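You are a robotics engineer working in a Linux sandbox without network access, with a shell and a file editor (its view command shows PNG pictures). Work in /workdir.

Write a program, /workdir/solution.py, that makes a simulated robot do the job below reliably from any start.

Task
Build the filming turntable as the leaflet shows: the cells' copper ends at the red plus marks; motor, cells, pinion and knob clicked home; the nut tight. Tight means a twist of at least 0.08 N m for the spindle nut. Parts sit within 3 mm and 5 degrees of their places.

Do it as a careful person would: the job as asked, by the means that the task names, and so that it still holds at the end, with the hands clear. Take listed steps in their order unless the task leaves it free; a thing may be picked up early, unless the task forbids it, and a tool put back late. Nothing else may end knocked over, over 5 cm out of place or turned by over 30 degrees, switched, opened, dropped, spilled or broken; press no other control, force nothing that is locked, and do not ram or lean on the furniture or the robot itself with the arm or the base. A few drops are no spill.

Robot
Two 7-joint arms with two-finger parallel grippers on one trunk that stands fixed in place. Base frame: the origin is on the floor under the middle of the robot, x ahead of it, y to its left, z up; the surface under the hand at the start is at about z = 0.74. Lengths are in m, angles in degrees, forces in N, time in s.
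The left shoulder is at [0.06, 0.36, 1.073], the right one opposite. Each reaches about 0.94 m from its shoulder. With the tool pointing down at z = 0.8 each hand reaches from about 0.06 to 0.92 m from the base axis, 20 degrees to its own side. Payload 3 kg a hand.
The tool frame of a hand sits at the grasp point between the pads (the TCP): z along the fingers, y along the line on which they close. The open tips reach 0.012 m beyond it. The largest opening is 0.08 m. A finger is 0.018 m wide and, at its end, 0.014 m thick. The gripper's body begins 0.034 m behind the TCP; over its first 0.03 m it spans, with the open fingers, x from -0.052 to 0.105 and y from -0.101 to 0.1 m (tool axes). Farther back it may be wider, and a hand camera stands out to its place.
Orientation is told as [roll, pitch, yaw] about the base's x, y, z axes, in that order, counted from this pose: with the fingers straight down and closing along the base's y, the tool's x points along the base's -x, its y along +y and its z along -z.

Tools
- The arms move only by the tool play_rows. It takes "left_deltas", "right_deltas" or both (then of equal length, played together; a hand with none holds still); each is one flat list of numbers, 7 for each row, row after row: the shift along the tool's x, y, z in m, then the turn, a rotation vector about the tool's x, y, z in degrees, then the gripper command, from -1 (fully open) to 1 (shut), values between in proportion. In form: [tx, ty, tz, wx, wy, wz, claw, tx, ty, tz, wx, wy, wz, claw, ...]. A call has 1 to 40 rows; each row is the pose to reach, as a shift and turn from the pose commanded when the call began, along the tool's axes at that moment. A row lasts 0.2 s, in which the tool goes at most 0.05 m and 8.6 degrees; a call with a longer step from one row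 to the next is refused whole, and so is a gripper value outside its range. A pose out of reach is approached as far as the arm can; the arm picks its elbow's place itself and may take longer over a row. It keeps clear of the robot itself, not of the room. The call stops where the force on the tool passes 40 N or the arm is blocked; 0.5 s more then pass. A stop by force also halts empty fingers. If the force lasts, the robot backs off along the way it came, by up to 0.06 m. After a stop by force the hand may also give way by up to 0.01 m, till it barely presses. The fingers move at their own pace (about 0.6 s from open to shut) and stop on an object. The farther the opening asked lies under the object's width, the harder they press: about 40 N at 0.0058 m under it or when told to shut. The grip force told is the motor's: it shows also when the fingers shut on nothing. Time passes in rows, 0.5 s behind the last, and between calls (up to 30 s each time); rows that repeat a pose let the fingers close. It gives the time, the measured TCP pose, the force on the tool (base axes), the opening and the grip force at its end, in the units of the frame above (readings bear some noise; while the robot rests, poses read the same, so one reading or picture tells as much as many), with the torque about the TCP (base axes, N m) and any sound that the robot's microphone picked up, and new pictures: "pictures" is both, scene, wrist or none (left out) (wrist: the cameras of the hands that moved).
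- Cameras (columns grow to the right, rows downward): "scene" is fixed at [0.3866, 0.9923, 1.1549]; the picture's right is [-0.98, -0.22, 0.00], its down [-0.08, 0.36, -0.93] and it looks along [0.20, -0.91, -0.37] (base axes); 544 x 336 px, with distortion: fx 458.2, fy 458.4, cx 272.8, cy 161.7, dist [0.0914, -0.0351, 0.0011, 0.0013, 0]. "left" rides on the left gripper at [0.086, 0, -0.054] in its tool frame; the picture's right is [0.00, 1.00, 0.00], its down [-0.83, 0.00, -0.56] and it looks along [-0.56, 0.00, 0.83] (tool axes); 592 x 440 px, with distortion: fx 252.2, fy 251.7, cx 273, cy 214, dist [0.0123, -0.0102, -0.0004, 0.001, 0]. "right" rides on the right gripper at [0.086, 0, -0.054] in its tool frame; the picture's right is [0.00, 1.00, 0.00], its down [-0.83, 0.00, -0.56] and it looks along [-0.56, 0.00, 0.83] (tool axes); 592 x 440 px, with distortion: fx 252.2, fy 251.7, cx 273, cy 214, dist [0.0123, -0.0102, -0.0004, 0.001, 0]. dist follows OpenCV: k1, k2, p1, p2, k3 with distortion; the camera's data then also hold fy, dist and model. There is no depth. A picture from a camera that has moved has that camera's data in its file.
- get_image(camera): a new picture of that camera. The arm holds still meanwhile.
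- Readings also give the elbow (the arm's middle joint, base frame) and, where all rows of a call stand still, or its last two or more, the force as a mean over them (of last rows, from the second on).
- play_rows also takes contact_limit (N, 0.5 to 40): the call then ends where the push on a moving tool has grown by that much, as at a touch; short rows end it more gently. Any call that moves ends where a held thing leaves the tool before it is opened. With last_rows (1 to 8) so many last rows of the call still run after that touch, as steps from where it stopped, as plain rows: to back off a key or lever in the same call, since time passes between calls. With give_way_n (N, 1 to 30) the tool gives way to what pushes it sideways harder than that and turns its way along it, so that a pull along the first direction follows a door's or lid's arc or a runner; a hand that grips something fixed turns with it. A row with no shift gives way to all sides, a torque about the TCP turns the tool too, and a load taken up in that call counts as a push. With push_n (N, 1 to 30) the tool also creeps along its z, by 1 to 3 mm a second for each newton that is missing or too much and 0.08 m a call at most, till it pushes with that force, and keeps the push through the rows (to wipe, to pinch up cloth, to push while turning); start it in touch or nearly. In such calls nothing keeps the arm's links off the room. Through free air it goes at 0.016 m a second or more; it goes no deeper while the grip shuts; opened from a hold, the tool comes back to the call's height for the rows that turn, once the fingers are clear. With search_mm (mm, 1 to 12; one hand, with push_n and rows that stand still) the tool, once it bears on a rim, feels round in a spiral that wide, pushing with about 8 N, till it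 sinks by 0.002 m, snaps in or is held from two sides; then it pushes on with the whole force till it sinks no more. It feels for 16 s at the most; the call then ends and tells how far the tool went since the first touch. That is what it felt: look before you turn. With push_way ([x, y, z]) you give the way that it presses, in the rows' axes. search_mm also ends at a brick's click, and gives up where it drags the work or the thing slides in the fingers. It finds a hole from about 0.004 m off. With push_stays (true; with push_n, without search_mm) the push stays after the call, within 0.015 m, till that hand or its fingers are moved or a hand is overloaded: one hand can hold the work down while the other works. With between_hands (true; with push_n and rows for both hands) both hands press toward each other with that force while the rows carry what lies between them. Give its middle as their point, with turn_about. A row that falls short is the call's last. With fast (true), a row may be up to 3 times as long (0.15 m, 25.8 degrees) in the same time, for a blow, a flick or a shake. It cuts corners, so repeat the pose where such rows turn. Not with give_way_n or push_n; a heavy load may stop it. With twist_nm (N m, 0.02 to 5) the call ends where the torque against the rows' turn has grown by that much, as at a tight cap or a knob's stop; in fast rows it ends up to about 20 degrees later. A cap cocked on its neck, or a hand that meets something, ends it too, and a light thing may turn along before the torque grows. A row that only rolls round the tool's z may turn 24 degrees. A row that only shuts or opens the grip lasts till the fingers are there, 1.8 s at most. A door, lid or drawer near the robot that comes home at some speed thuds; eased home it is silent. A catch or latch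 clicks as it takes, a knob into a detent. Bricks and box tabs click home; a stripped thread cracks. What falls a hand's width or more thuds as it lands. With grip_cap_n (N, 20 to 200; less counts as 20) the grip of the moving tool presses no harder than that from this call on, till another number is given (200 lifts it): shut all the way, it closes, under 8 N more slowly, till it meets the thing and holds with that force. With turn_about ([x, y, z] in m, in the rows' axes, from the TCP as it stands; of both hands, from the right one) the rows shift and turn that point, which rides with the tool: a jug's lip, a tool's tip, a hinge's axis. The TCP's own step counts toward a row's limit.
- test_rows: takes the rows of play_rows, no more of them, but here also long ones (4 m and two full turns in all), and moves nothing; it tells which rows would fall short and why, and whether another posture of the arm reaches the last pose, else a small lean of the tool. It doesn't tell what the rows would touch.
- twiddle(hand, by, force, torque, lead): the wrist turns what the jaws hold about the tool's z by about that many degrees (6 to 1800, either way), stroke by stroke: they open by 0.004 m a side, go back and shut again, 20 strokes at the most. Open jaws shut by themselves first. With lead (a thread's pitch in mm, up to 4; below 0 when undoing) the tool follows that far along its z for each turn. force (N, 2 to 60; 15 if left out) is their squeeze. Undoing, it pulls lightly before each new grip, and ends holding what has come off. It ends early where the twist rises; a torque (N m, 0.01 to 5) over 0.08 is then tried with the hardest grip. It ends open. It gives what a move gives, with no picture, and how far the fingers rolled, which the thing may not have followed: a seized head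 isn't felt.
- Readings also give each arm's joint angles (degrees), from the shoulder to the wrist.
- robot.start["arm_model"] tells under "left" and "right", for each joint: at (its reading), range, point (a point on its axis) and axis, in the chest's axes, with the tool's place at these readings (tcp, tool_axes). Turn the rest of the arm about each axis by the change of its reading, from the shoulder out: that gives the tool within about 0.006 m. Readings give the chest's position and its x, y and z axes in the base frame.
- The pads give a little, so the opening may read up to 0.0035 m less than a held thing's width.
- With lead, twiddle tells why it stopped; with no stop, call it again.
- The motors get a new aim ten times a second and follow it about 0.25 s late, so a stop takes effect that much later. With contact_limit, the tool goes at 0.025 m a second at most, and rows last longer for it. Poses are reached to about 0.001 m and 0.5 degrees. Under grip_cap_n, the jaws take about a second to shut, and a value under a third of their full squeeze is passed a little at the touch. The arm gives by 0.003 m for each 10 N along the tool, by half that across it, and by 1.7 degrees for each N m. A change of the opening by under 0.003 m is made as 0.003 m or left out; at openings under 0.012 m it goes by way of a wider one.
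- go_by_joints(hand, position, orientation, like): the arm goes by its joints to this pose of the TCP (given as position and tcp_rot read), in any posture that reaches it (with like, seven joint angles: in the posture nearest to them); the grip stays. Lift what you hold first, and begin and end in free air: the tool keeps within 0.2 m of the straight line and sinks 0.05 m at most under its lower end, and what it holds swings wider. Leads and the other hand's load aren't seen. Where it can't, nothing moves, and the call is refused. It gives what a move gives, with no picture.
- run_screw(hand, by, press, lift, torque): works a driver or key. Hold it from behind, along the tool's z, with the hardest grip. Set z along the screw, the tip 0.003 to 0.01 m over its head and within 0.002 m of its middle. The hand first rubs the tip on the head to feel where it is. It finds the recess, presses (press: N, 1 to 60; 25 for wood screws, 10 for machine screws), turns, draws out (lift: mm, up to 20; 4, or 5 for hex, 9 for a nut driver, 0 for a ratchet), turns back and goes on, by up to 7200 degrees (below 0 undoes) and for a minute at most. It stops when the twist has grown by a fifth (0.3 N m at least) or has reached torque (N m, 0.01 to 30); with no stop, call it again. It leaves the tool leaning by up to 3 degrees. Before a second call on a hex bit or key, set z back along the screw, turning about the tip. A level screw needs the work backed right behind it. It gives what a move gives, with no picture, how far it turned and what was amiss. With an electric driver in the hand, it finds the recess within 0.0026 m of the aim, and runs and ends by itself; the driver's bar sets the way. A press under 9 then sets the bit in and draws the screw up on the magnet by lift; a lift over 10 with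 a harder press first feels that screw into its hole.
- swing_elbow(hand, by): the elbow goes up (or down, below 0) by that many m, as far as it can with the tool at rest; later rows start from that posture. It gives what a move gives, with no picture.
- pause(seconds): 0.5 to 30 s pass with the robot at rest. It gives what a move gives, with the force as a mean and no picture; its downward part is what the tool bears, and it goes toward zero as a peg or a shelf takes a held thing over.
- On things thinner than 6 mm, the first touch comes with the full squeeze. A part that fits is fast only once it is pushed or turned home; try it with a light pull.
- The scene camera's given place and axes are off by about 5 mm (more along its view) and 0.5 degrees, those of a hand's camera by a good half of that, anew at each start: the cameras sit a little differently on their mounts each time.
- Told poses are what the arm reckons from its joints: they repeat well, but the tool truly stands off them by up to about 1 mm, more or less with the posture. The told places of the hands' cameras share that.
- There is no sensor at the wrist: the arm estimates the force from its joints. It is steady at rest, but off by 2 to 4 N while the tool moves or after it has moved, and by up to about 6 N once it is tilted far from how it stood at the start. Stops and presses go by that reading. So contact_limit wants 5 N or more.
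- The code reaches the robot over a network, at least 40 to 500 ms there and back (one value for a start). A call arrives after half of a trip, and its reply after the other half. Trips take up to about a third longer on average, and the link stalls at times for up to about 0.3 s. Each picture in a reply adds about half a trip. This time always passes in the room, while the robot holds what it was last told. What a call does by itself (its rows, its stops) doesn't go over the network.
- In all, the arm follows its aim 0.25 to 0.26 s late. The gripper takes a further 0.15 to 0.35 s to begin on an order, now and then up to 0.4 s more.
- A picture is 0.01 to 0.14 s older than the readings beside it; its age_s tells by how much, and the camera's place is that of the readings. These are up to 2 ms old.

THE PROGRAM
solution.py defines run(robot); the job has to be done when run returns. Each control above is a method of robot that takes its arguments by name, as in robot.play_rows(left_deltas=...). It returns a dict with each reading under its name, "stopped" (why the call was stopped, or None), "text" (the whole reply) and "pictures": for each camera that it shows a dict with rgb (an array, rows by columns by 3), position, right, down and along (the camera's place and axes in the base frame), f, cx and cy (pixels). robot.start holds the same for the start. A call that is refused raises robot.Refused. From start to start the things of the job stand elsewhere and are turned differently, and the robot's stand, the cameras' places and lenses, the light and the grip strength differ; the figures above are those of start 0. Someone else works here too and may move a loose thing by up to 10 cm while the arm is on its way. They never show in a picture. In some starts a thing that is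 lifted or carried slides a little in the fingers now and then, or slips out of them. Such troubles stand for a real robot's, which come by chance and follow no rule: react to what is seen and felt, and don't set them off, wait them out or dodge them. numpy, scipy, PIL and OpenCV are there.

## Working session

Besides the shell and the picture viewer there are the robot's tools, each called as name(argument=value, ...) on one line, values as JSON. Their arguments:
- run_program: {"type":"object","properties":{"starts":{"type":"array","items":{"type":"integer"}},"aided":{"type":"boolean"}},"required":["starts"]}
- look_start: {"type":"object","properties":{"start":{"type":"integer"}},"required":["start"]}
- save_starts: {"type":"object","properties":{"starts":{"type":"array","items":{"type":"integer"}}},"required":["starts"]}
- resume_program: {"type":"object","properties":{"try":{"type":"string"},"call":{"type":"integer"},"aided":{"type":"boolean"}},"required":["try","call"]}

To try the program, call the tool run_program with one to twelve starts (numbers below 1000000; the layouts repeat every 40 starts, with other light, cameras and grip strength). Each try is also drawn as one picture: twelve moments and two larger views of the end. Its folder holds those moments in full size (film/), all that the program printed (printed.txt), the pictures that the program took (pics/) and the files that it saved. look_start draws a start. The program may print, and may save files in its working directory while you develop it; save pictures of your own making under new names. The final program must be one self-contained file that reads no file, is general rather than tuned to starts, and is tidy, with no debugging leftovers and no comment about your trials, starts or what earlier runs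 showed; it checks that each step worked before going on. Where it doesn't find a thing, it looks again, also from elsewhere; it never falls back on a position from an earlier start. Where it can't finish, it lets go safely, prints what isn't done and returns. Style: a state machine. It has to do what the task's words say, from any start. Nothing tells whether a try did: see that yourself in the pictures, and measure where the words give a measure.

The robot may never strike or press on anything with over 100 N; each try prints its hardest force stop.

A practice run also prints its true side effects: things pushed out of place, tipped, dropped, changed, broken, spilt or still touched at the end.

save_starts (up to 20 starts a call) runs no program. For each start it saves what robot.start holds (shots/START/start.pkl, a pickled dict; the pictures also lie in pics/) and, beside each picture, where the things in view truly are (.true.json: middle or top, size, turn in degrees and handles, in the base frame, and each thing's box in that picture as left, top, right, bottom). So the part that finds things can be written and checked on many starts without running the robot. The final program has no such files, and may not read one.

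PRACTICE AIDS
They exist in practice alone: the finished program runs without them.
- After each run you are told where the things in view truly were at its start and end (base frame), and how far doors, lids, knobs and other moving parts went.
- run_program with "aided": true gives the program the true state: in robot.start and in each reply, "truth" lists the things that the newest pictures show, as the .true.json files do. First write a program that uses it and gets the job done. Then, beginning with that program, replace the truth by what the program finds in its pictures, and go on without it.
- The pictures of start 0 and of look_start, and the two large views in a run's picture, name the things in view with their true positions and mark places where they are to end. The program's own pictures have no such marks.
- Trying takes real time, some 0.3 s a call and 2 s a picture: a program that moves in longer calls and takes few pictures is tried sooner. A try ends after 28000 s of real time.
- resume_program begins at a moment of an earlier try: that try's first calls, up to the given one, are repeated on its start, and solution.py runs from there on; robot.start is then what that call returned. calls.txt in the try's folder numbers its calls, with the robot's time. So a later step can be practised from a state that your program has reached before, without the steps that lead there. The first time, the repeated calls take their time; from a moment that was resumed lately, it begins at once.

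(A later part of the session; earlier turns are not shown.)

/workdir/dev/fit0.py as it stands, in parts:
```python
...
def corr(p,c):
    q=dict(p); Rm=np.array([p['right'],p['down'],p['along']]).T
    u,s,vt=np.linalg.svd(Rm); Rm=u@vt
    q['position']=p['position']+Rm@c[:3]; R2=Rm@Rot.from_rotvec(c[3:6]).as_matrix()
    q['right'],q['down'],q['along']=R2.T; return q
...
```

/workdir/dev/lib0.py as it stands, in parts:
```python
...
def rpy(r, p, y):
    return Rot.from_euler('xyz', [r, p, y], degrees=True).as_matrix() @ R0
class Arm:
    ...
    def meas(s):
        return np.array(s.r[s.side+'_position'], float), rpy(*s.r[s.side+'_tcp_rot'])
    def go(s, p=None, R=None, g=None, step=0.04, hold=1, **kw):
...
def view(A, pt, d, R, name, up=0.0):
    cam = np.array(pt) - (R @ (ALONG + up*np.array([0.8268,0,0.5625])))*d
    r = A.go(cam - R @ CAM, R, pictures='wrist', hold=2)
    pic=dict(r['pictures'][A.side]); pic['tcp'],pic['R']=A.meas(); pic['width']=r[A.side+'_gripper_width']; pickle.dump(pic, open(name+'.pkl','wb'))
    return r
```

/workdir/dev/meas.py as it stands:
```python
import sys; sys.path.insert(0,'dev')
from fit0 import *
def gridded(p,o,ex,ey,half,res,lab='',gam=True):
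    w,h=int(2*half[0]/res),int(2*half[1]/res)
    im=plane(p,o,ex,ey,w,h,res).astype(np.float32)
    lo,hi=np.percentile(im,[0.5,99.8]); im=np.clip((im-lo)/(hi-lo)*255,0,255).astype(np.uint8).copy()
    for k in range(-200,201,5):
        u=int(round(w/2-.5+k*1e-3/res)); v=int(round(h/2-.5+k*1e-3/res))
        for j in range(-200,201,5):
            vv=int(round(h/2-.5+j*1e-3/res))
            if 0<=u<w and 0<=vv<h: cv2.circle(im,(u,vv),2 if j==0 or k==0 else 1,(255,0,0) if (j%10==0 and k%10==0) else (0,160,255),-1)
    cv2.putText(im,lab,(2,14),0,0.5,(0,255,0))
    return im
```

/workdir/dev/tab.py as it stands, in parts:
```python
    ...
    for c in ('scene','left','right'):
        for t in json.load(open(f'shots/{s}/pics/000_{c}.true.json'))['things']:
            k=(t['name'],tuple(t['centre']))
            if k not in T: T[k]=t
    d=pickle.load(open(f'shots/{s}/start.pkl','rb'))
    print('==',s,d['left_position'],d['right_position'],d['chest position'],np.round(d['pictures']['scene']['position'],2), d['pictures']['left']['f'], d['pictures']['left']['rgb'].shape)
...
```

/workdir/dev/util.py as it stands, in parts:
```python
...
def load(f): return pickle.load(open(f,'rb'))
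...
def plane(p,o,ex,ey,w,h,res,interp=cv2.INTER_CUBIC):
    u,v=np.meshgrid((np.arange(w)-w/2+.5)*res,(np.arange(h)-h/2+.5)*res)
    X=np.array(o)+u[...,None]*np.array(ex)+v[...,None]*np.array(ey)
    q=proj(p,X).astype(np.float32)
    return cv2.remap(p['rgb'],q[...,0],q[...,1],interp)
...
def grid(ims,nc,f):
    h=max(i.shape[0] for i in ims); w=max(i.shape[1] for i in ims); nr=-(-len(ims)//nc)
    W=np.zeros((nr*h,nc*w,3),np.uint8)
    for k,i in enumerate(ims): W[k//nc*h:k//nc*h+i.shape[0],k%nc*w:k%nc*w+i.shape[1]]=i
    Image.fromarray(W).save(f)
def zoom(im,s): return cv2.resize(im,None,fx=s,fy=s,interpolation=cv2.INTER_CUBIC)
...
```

View /workdir/tmp/a.png

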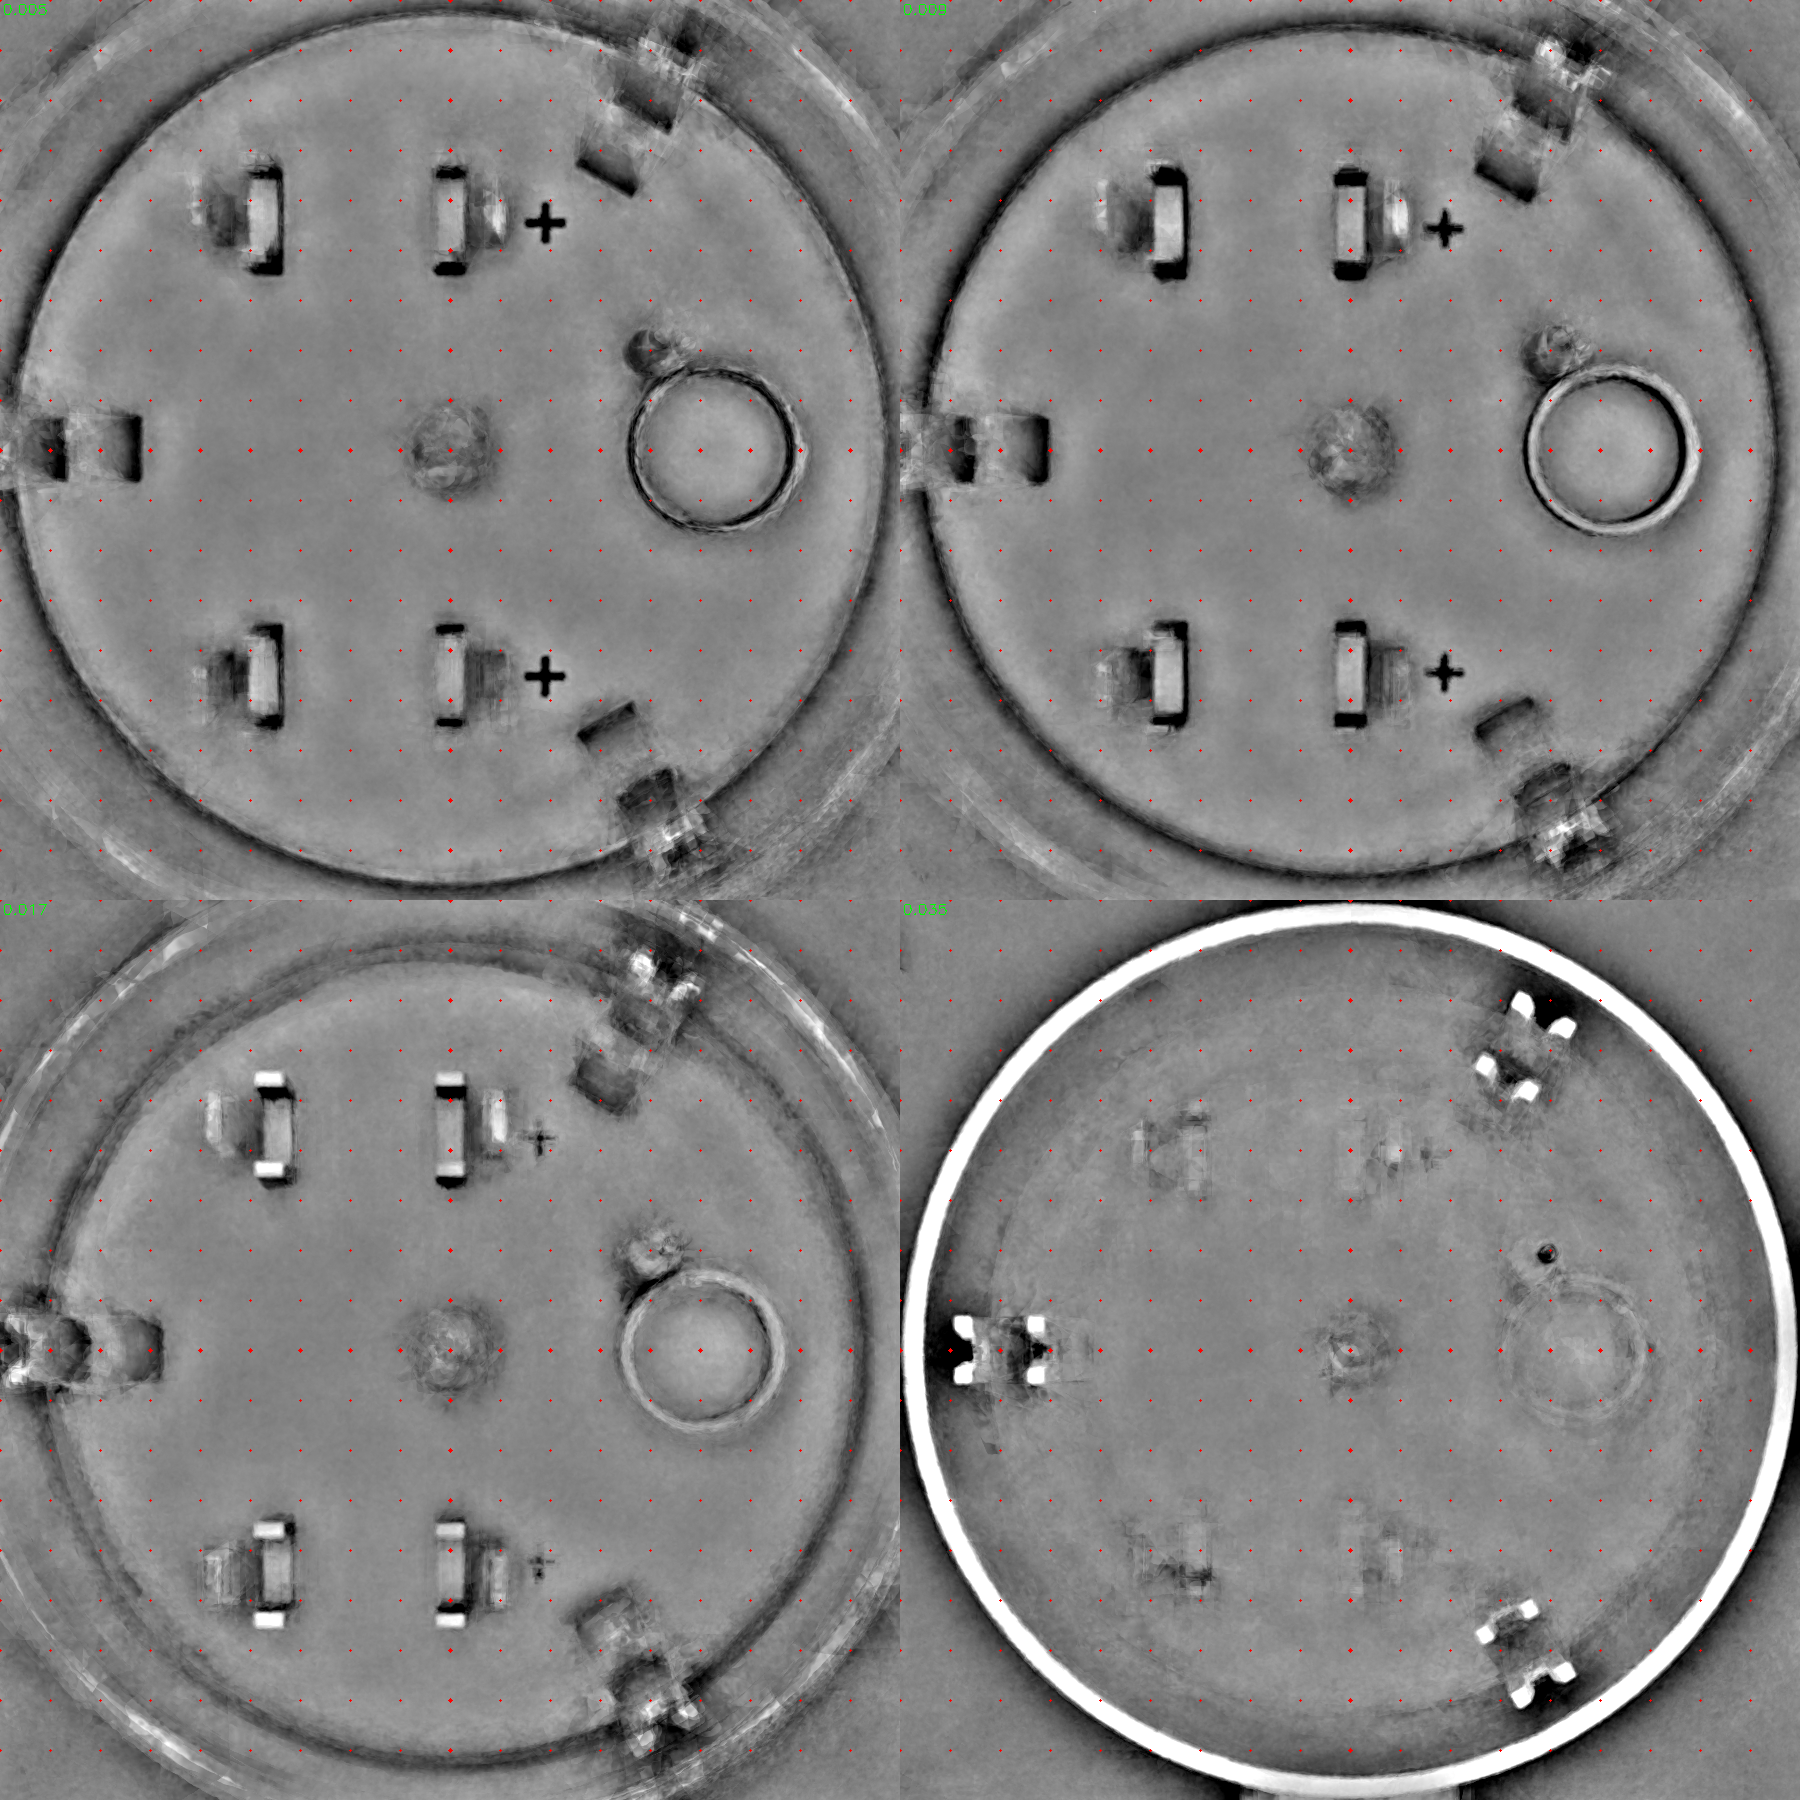

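```bash
cd /workdir; python3 - <<'E'
import sys; sys.path.insert(0,'dev')
from meas import *
x=np.load('tmp/x007.npy'); H=np.load('tmp/H.npy')
P=[corr(load(f'runs/007_start5/h{k}.pkl'),x[:6]) for k in range(14)]
out=[]
def side(k,o,ex,lab):
    out.append(gridded(P[k],H+np.array(o)*1e-3,ex,[0,0,-1],(0.0175,0.036),0.0001,lab))
side(8,[20,-40,35],[1,0,0],'post x (20,35)')
side(4,[20,-40,35],[0,-1,0],'post -y')
side(4,[0,0,35],[0,-1,0],'spindle')
side(8,[0,62.7,35],[1,0,0],'fork inner')
side(8,[0,-52,35],[1,0,0],'ring')
side(12,[-108,0,35],[0,-1,0],'knob shaft -y (-108)')
side(8,[-108,0,35],[1,0,0],'knob shaft x')
side(8,[45,-3,35],[1,0,0],'cradle')
side(4,[-45,-5,35],[0,-1,0],'cradle+ side, y=-5')
side(4,[-45,40,35],[0,-1,0],'cradle- side y=40')
grid(out,5,'tmp/a.png')
E
```

```text
(no output)
```

View /workdir/tmp/a.png

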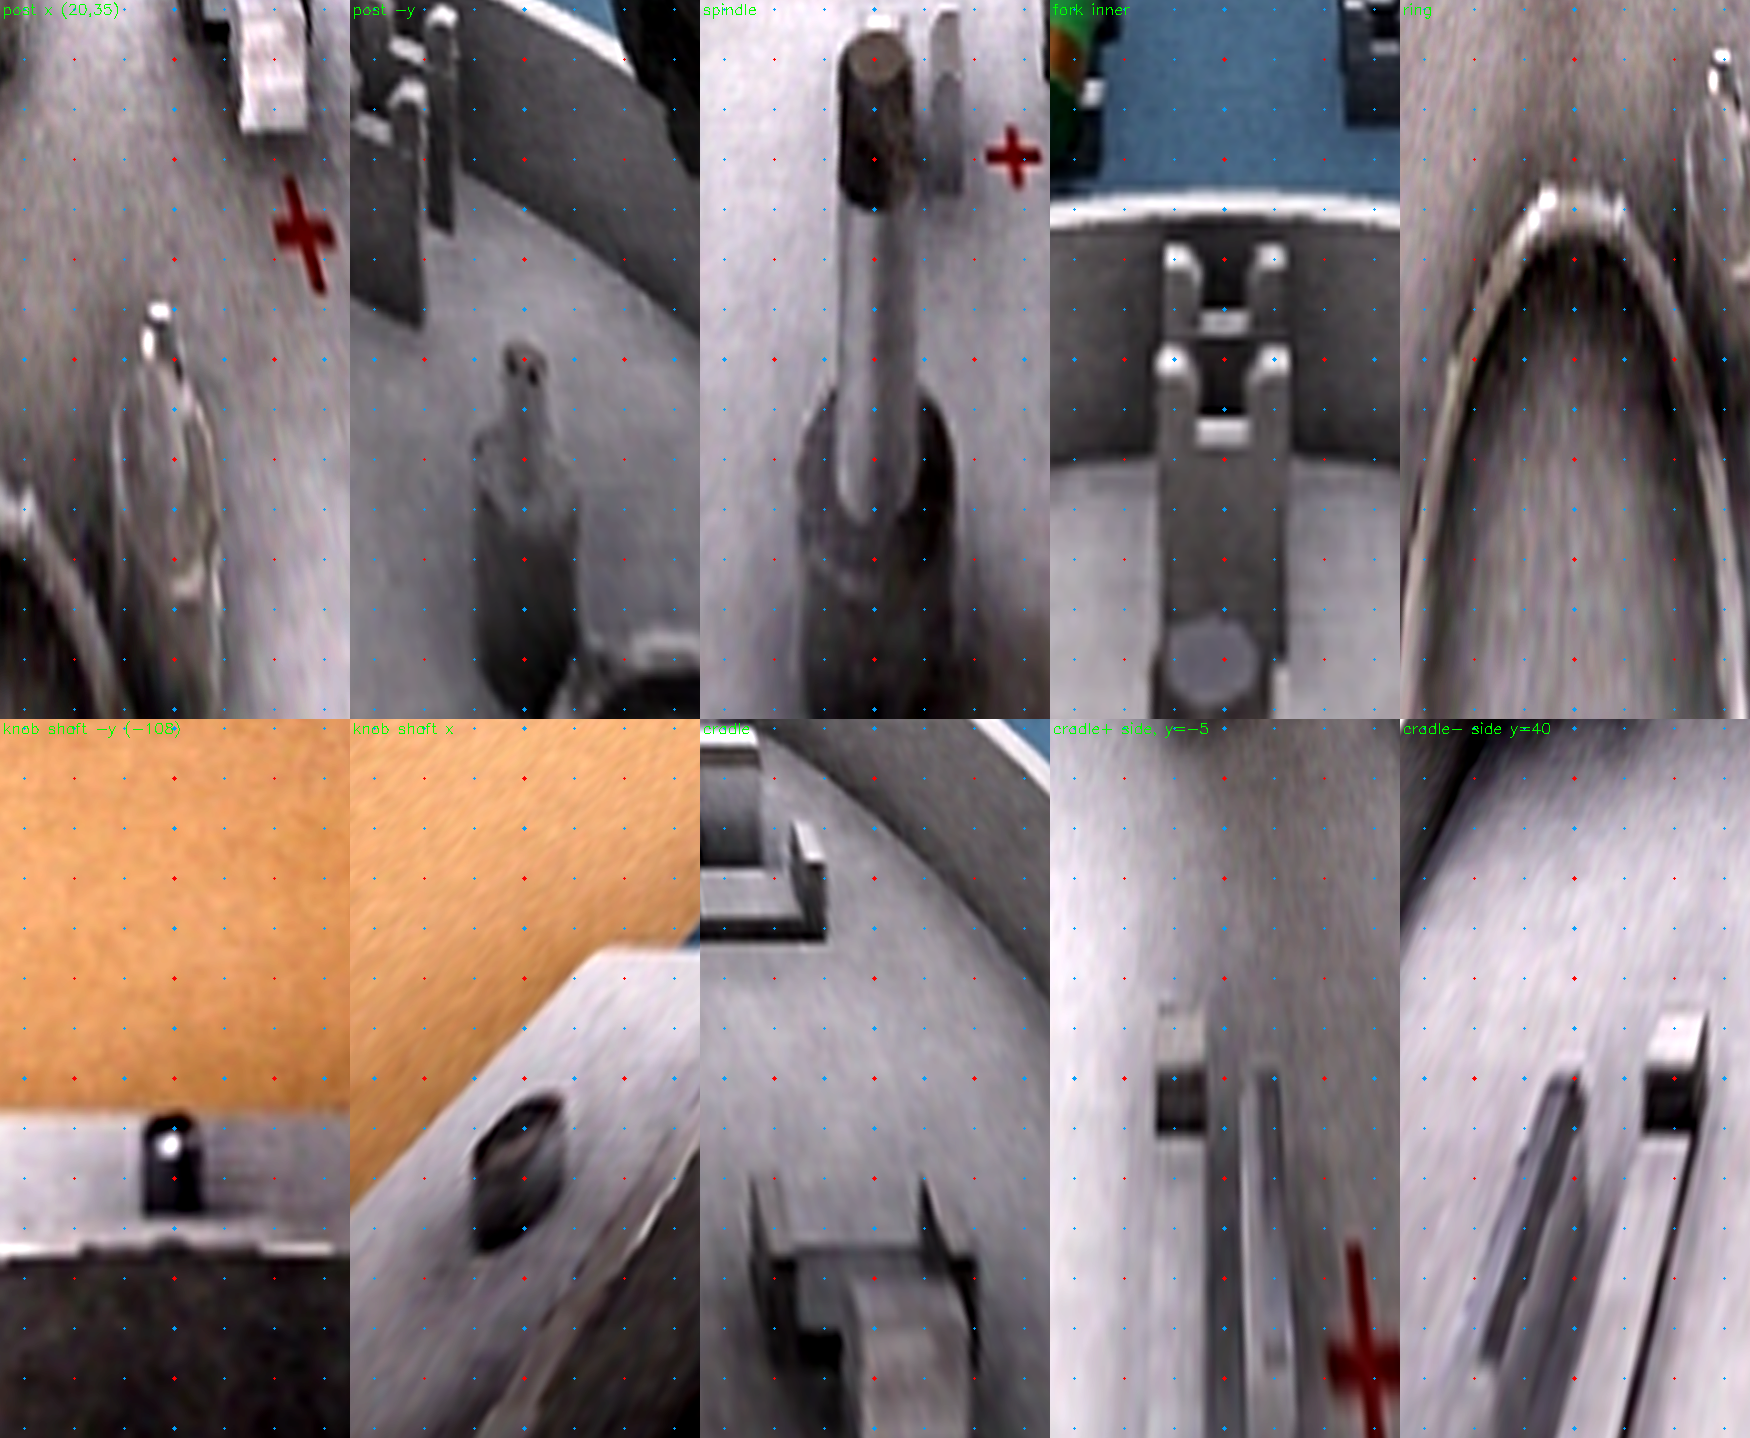

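```bash
cd /workdir; python3 - <<'E'
import sys; sys.path.insert(0,'dev')
from meas import *
x=np.load('tmp/x007.npy'); H=np.load('tmp/H.npy')
P=[corr(load(f'runs/007_start5/h{k}.pkl'),x[:6]) for k in range(14)]
def sweep(c,zs,half=0.012):
    out=[]
    for z in zs:
        S=[]
        for p in P:
            a=plane(p,H+np.array([c[0],c[1],z])*1e-3,[0,-1,0],[-1,0,0],240,240,half/120).astype(np.float32).mean(2)+5
            if a.min()<=5: continue
            a=np.log(a); S.append(a-np.median(a))
        m=np.mean(S,0); im=np.clip(128+m*400,0,255).astype(np.uint8); im=np.dstack([im]*3)
        for i in range(20,240,50):
            for j in range(20,240,50): cv2.circle(im,(i,j),1 if i!=120 or j!=120 else 2,(255,0,0),-1)
        cv2.putText(im,f'{c} {z}',(2,14),0,0.45,(0,255,0)); out.append(im)
    return out
o=sweep((19,-40),(20,22,24,32,34,36,38))+sweep((-108,0),(20,22,26,28,30,32,34))+sweep((45,-5),(9,11,17,19,21,23,25))+sweep((45,41),(9,11,17,19,21,23,25))+sweep((0,-52),(9,10,11,12),0.024)+sweep((0,0),(20,22,24))
grid(o,7,'tmp/a.png')
E
```

```text
(no output)
```

View /workdir/tmp/a.png

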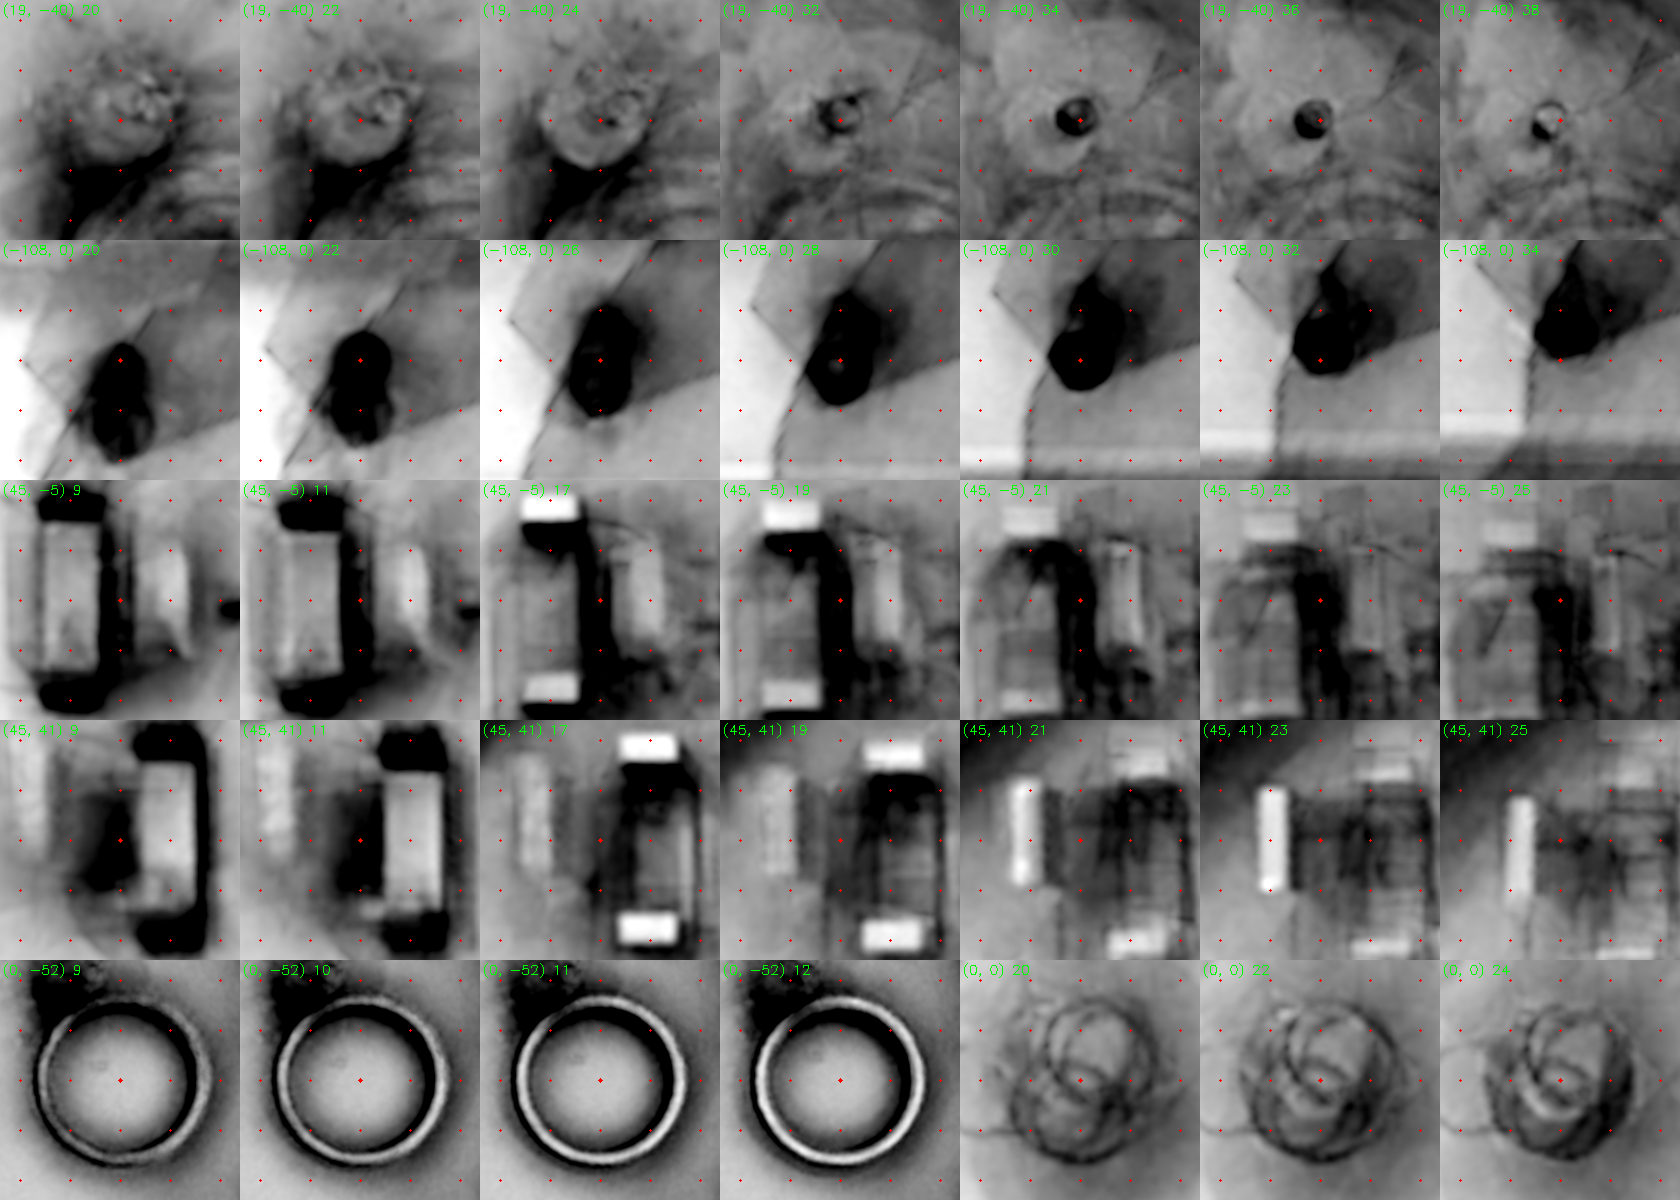

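```bash
cd /workdir
cat dev/lib0.py > solution.py; cat >> solution.py <<'E'
def run(robot):
    L = Arm(robot, 'left'); Rr = Arm(robot, 'right')
    L.go([0.55, 0.12, 1.0], g=0)
    Rr.go([0.55,-0.2,1.0], rpy(0,0,90))
    def shot(name,d,dz,pitch):
        view(Rr, L.p+[0,0,dz], d, rpy(0,pitch,90), name)
        pickle.dump(L.meas(), open(name+'_L.pkl','wb'))
    shot('a',0.3,0.04,-56)
    L.go(R=rpy(0,0,-90)); shot('b',0.26,0.04,-56)
    L.go(R=rpy(0,0,-90)); shot('c',0.15,0.005,-56)
    shot('c2',0.3,0.04,-56)
    L.go(R=rpy(0,0,0)); shot('d',0.2,0.005,-56)
    shot('d2',0.3,0.04,-56)
    L.go(R=rpy(-80,0,0)); shot('e',0.26,0.0,-56)
    L.go(R=rpy(-50,0,0), g=-1); shot('f',0.15,0.0,-56)
E
```

```text
(no output)
```

run_program(starts=[5])

```text
start 5: the program ran to its end; ended at 32 s after 15 calls; force stops 0; side effects: none; picture: runs/008_start5/film.png
truly, at the start (base frame, m): small gear middle [0.476, -0.119, 0.75], turned 140.0 degrees; large gear middle [0.737, -0.23, 0.755], turned -82.0 degrees; orange roller middle [0.721, 0.213, 0.756], turned -145.0 degrees; orange roller middle [0.781, 0.141, 0.756], turned -48.0 degrees; orange roller middle [0.765, 0.085, 0.756], turned -103.0 degrees; black platter middle [0.64, 0.475, 0.759], turned 44.0 degrees; display plinth middle [0.75, -0.077, 0.764], turned 171.0 degrees; gear motor middle [0.544, -0.103, 0.761], turned -167.0 degrees; green cell middle [0.564, 0.281, 0.755], turned -99.0 degrees; green cell middle [0.595, 0.26, 0.759], turned -90.0 degrees; brass pinion middle [0.62, -0.055, 0.759], turned -90.0 degrees; speed knob middle [0.511, -0.258, 0.756], turned 28.0 degrees; spindle nut middle [0.612, -0.112, 0.754], turned -98.0 degrees; turntable housing middle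 [0.607, 0.095, 0.78], turned -90.0 degrees; blue kit board middle [0.655, 0.095, 0.753], turned -90.0 degrees; turntable leaflet middle [0.925, 0.095, 0.873], turned -90.0 degrees
truly, at the end (base frame, m): small gear middle [0.476, -0.119, 0.75], turned 140.0 degrees; large gear middle [0.737, -0.23, 0.755], turned -82.0 degrees; orange roller middle [0.721, 0.213, 0.756], turned -145.0 degrees; orange roller middle [0.781, 0.141, 0.756], turned -48.0 degrees; orange roller middle [0.765, 0.085, 0.756], turned -103.0 degrees; black platter middle [0.64, 0.475, 0.759], turned 44.0 degrees; display plinth middle [0.75, -0.077, 0.764], turned 171.0 degrees; gear motor middle [0.544, -0.103, 0.761], turned -167.0 degrees; green cell middle [0.564, 0.281, 0.755], turned -99.0 degrees; green cell middle [0.595, 0.26, 0.759], turned -90.0 degrees; brass pinion middle [0.62, -0.055, 0.759], turned -90.0 degrees; speed knob middle [0.511, -0.258, 0.756], turned 28.0 degrees; spindle nut middle [0.612, -0.112, 0.754], turned -98.0 degrees; turntable housing middle [0.607, 0.095, 0.78], turned -90.0 degrees; blue kit board middle [0.655, 0.095, 0.753], turned -90.0 degrees; turntable leaflet middle [0.925, 0.095, 0.873], turned -90.0 degrees
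```

```bash
cd /workdir; python3 - <<'E'
import sys; sys.path.insert(0,'dev')
from meas import *
x=np.load('tmp/x007.npy')
r=sorted(glob.glob('runs/*_start5'))[-1]
def one(n,ex,ey,half,res,o=(0,0,0)):
    p=corr(load(f'{r}/{n}.pkl'),x[:6]); t,R=load(f'{r}/{n}_L.pkl')
    im=plane(p,t+R@np.array(o)*1e-3,R@ex,R@ey,600,600,res).copy()
    st=10 if res>2e-4 else 5
    for i in range(-200,201,st):
        for j in range(-200,201,st):
            cv2.circle(im,(int(300+(i-np.dot(o,ex))*1e-3/res),int(300+(j-np.dot(o,ey))*1e-3/res)),2 if i==0 or j==0 else 1,(255,0,0),-1)
    return im
X,Y,Z=np.eye(3)
grid([one('a',X,Z,0,0.0004,(20,0,-60)),one('b',Y,Z,0,0.0004,(0,0,-60)),one('c',Y,Z,0,0.00015,(-9,0,-15)),one('d',X,Z,0,0.00015,(0,-27,-15)),one('e',X,Y,0,0.0004,(0,0,-34)),zoom(load(f'{r}/f.pkl')['rgb'][100:340,153:393],2.5)],3,'tmp/a.png')
E
```

```text
(no output)
```

View /workdir/tmp/a.png

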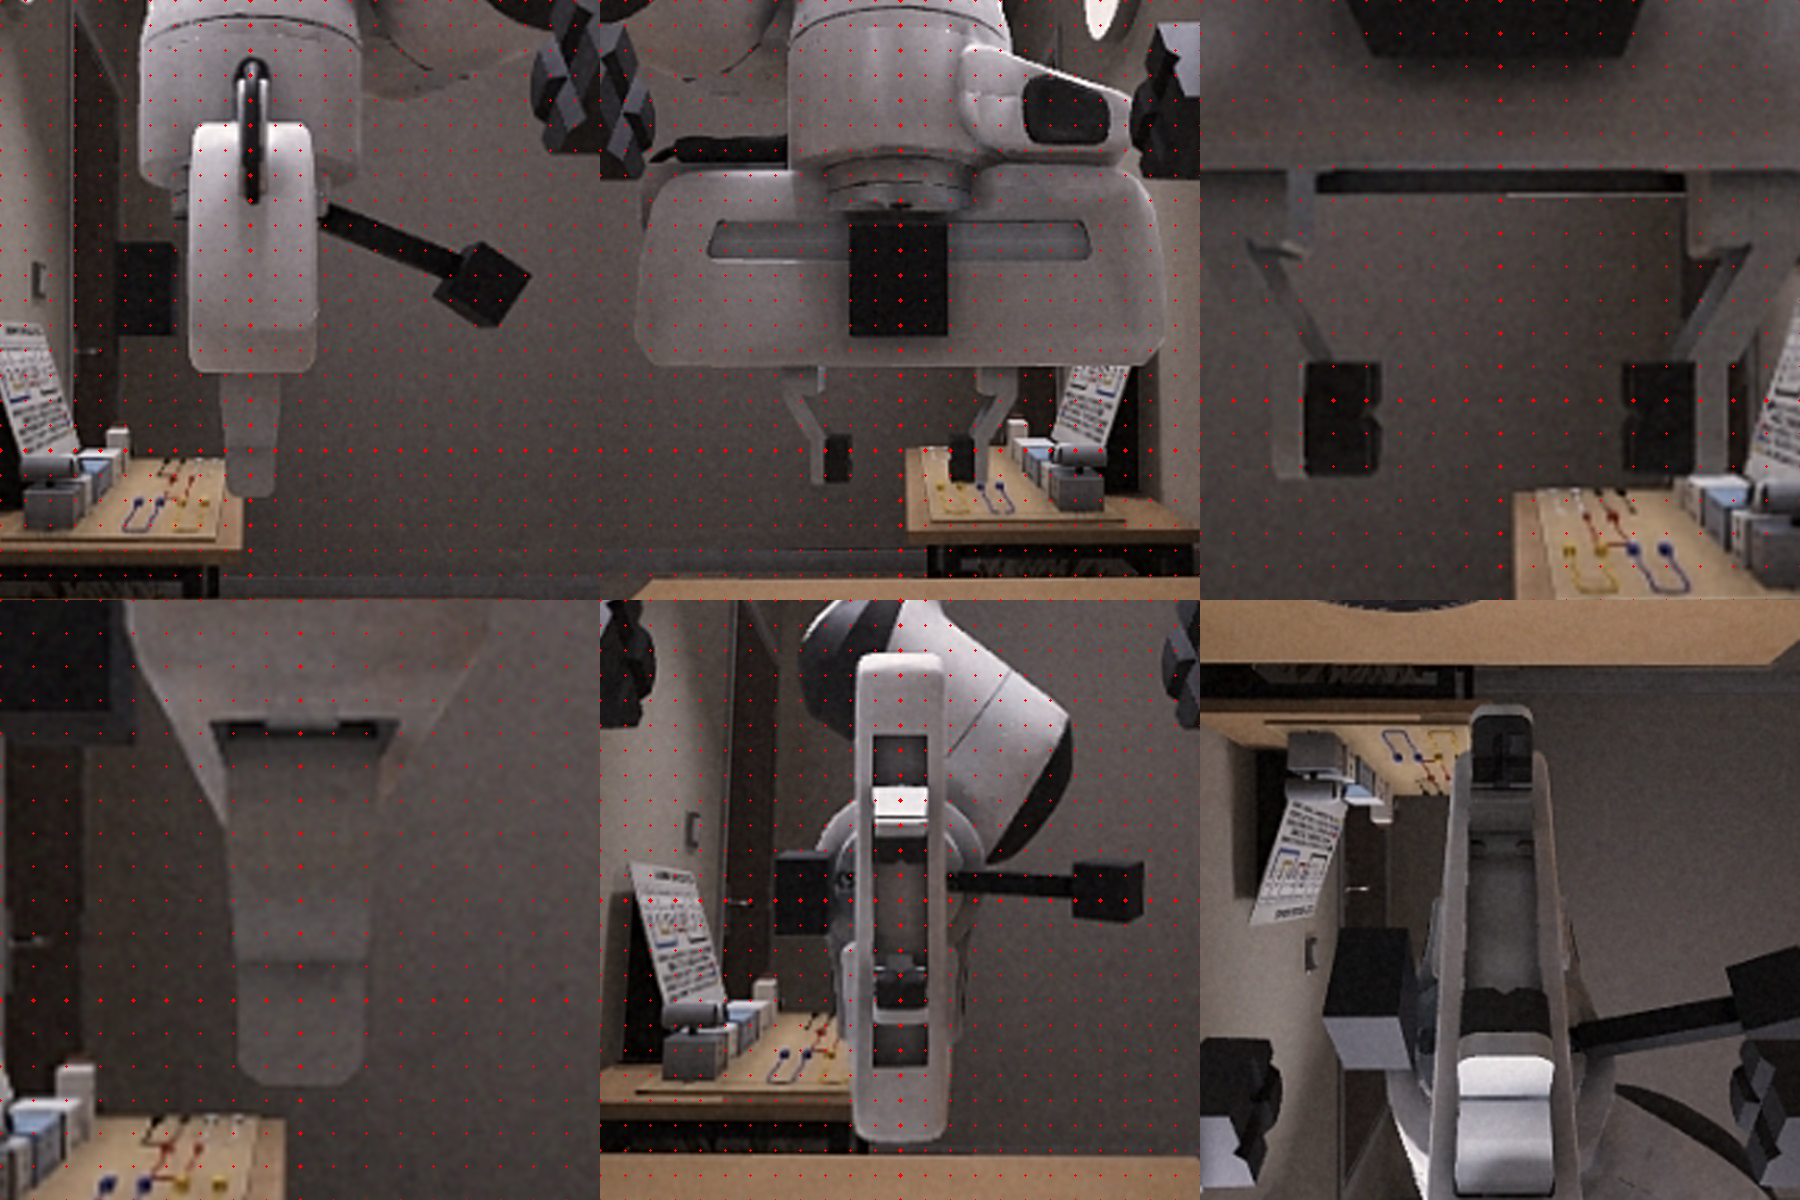

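```bash
cd /workdir
python3 - <<'E'
import sys; sys.path.insert(0,'dev')
from util import *
ims=[]
for s in (1,7,9,12,17,21,28,31,34,36,38,39):
    d=load(f'shots/{s}/start.pkl'); T=json.load(open(f'shots/{s}/pics/000_scene.true.json'))['things']
    H=[t for c in ('scene','left','right') for t in json.load(open(f'shots/{s}/pics/000_{c}.true.json'))['things'] if 'housing' in t['name']][0]['centre']
    a=plane(d['pictures']['right'],[H[0],H[1]-0.22,0.755],[0,-1,0],[-1,0,0],460,460,0.001).copy()
    cv2.putText(a,str(s),(2,14),0,0.5,(0,255,0)); ims.append(a)
grid(ims,4,'tmp/a.png')
E
```

```text
(no output)
```

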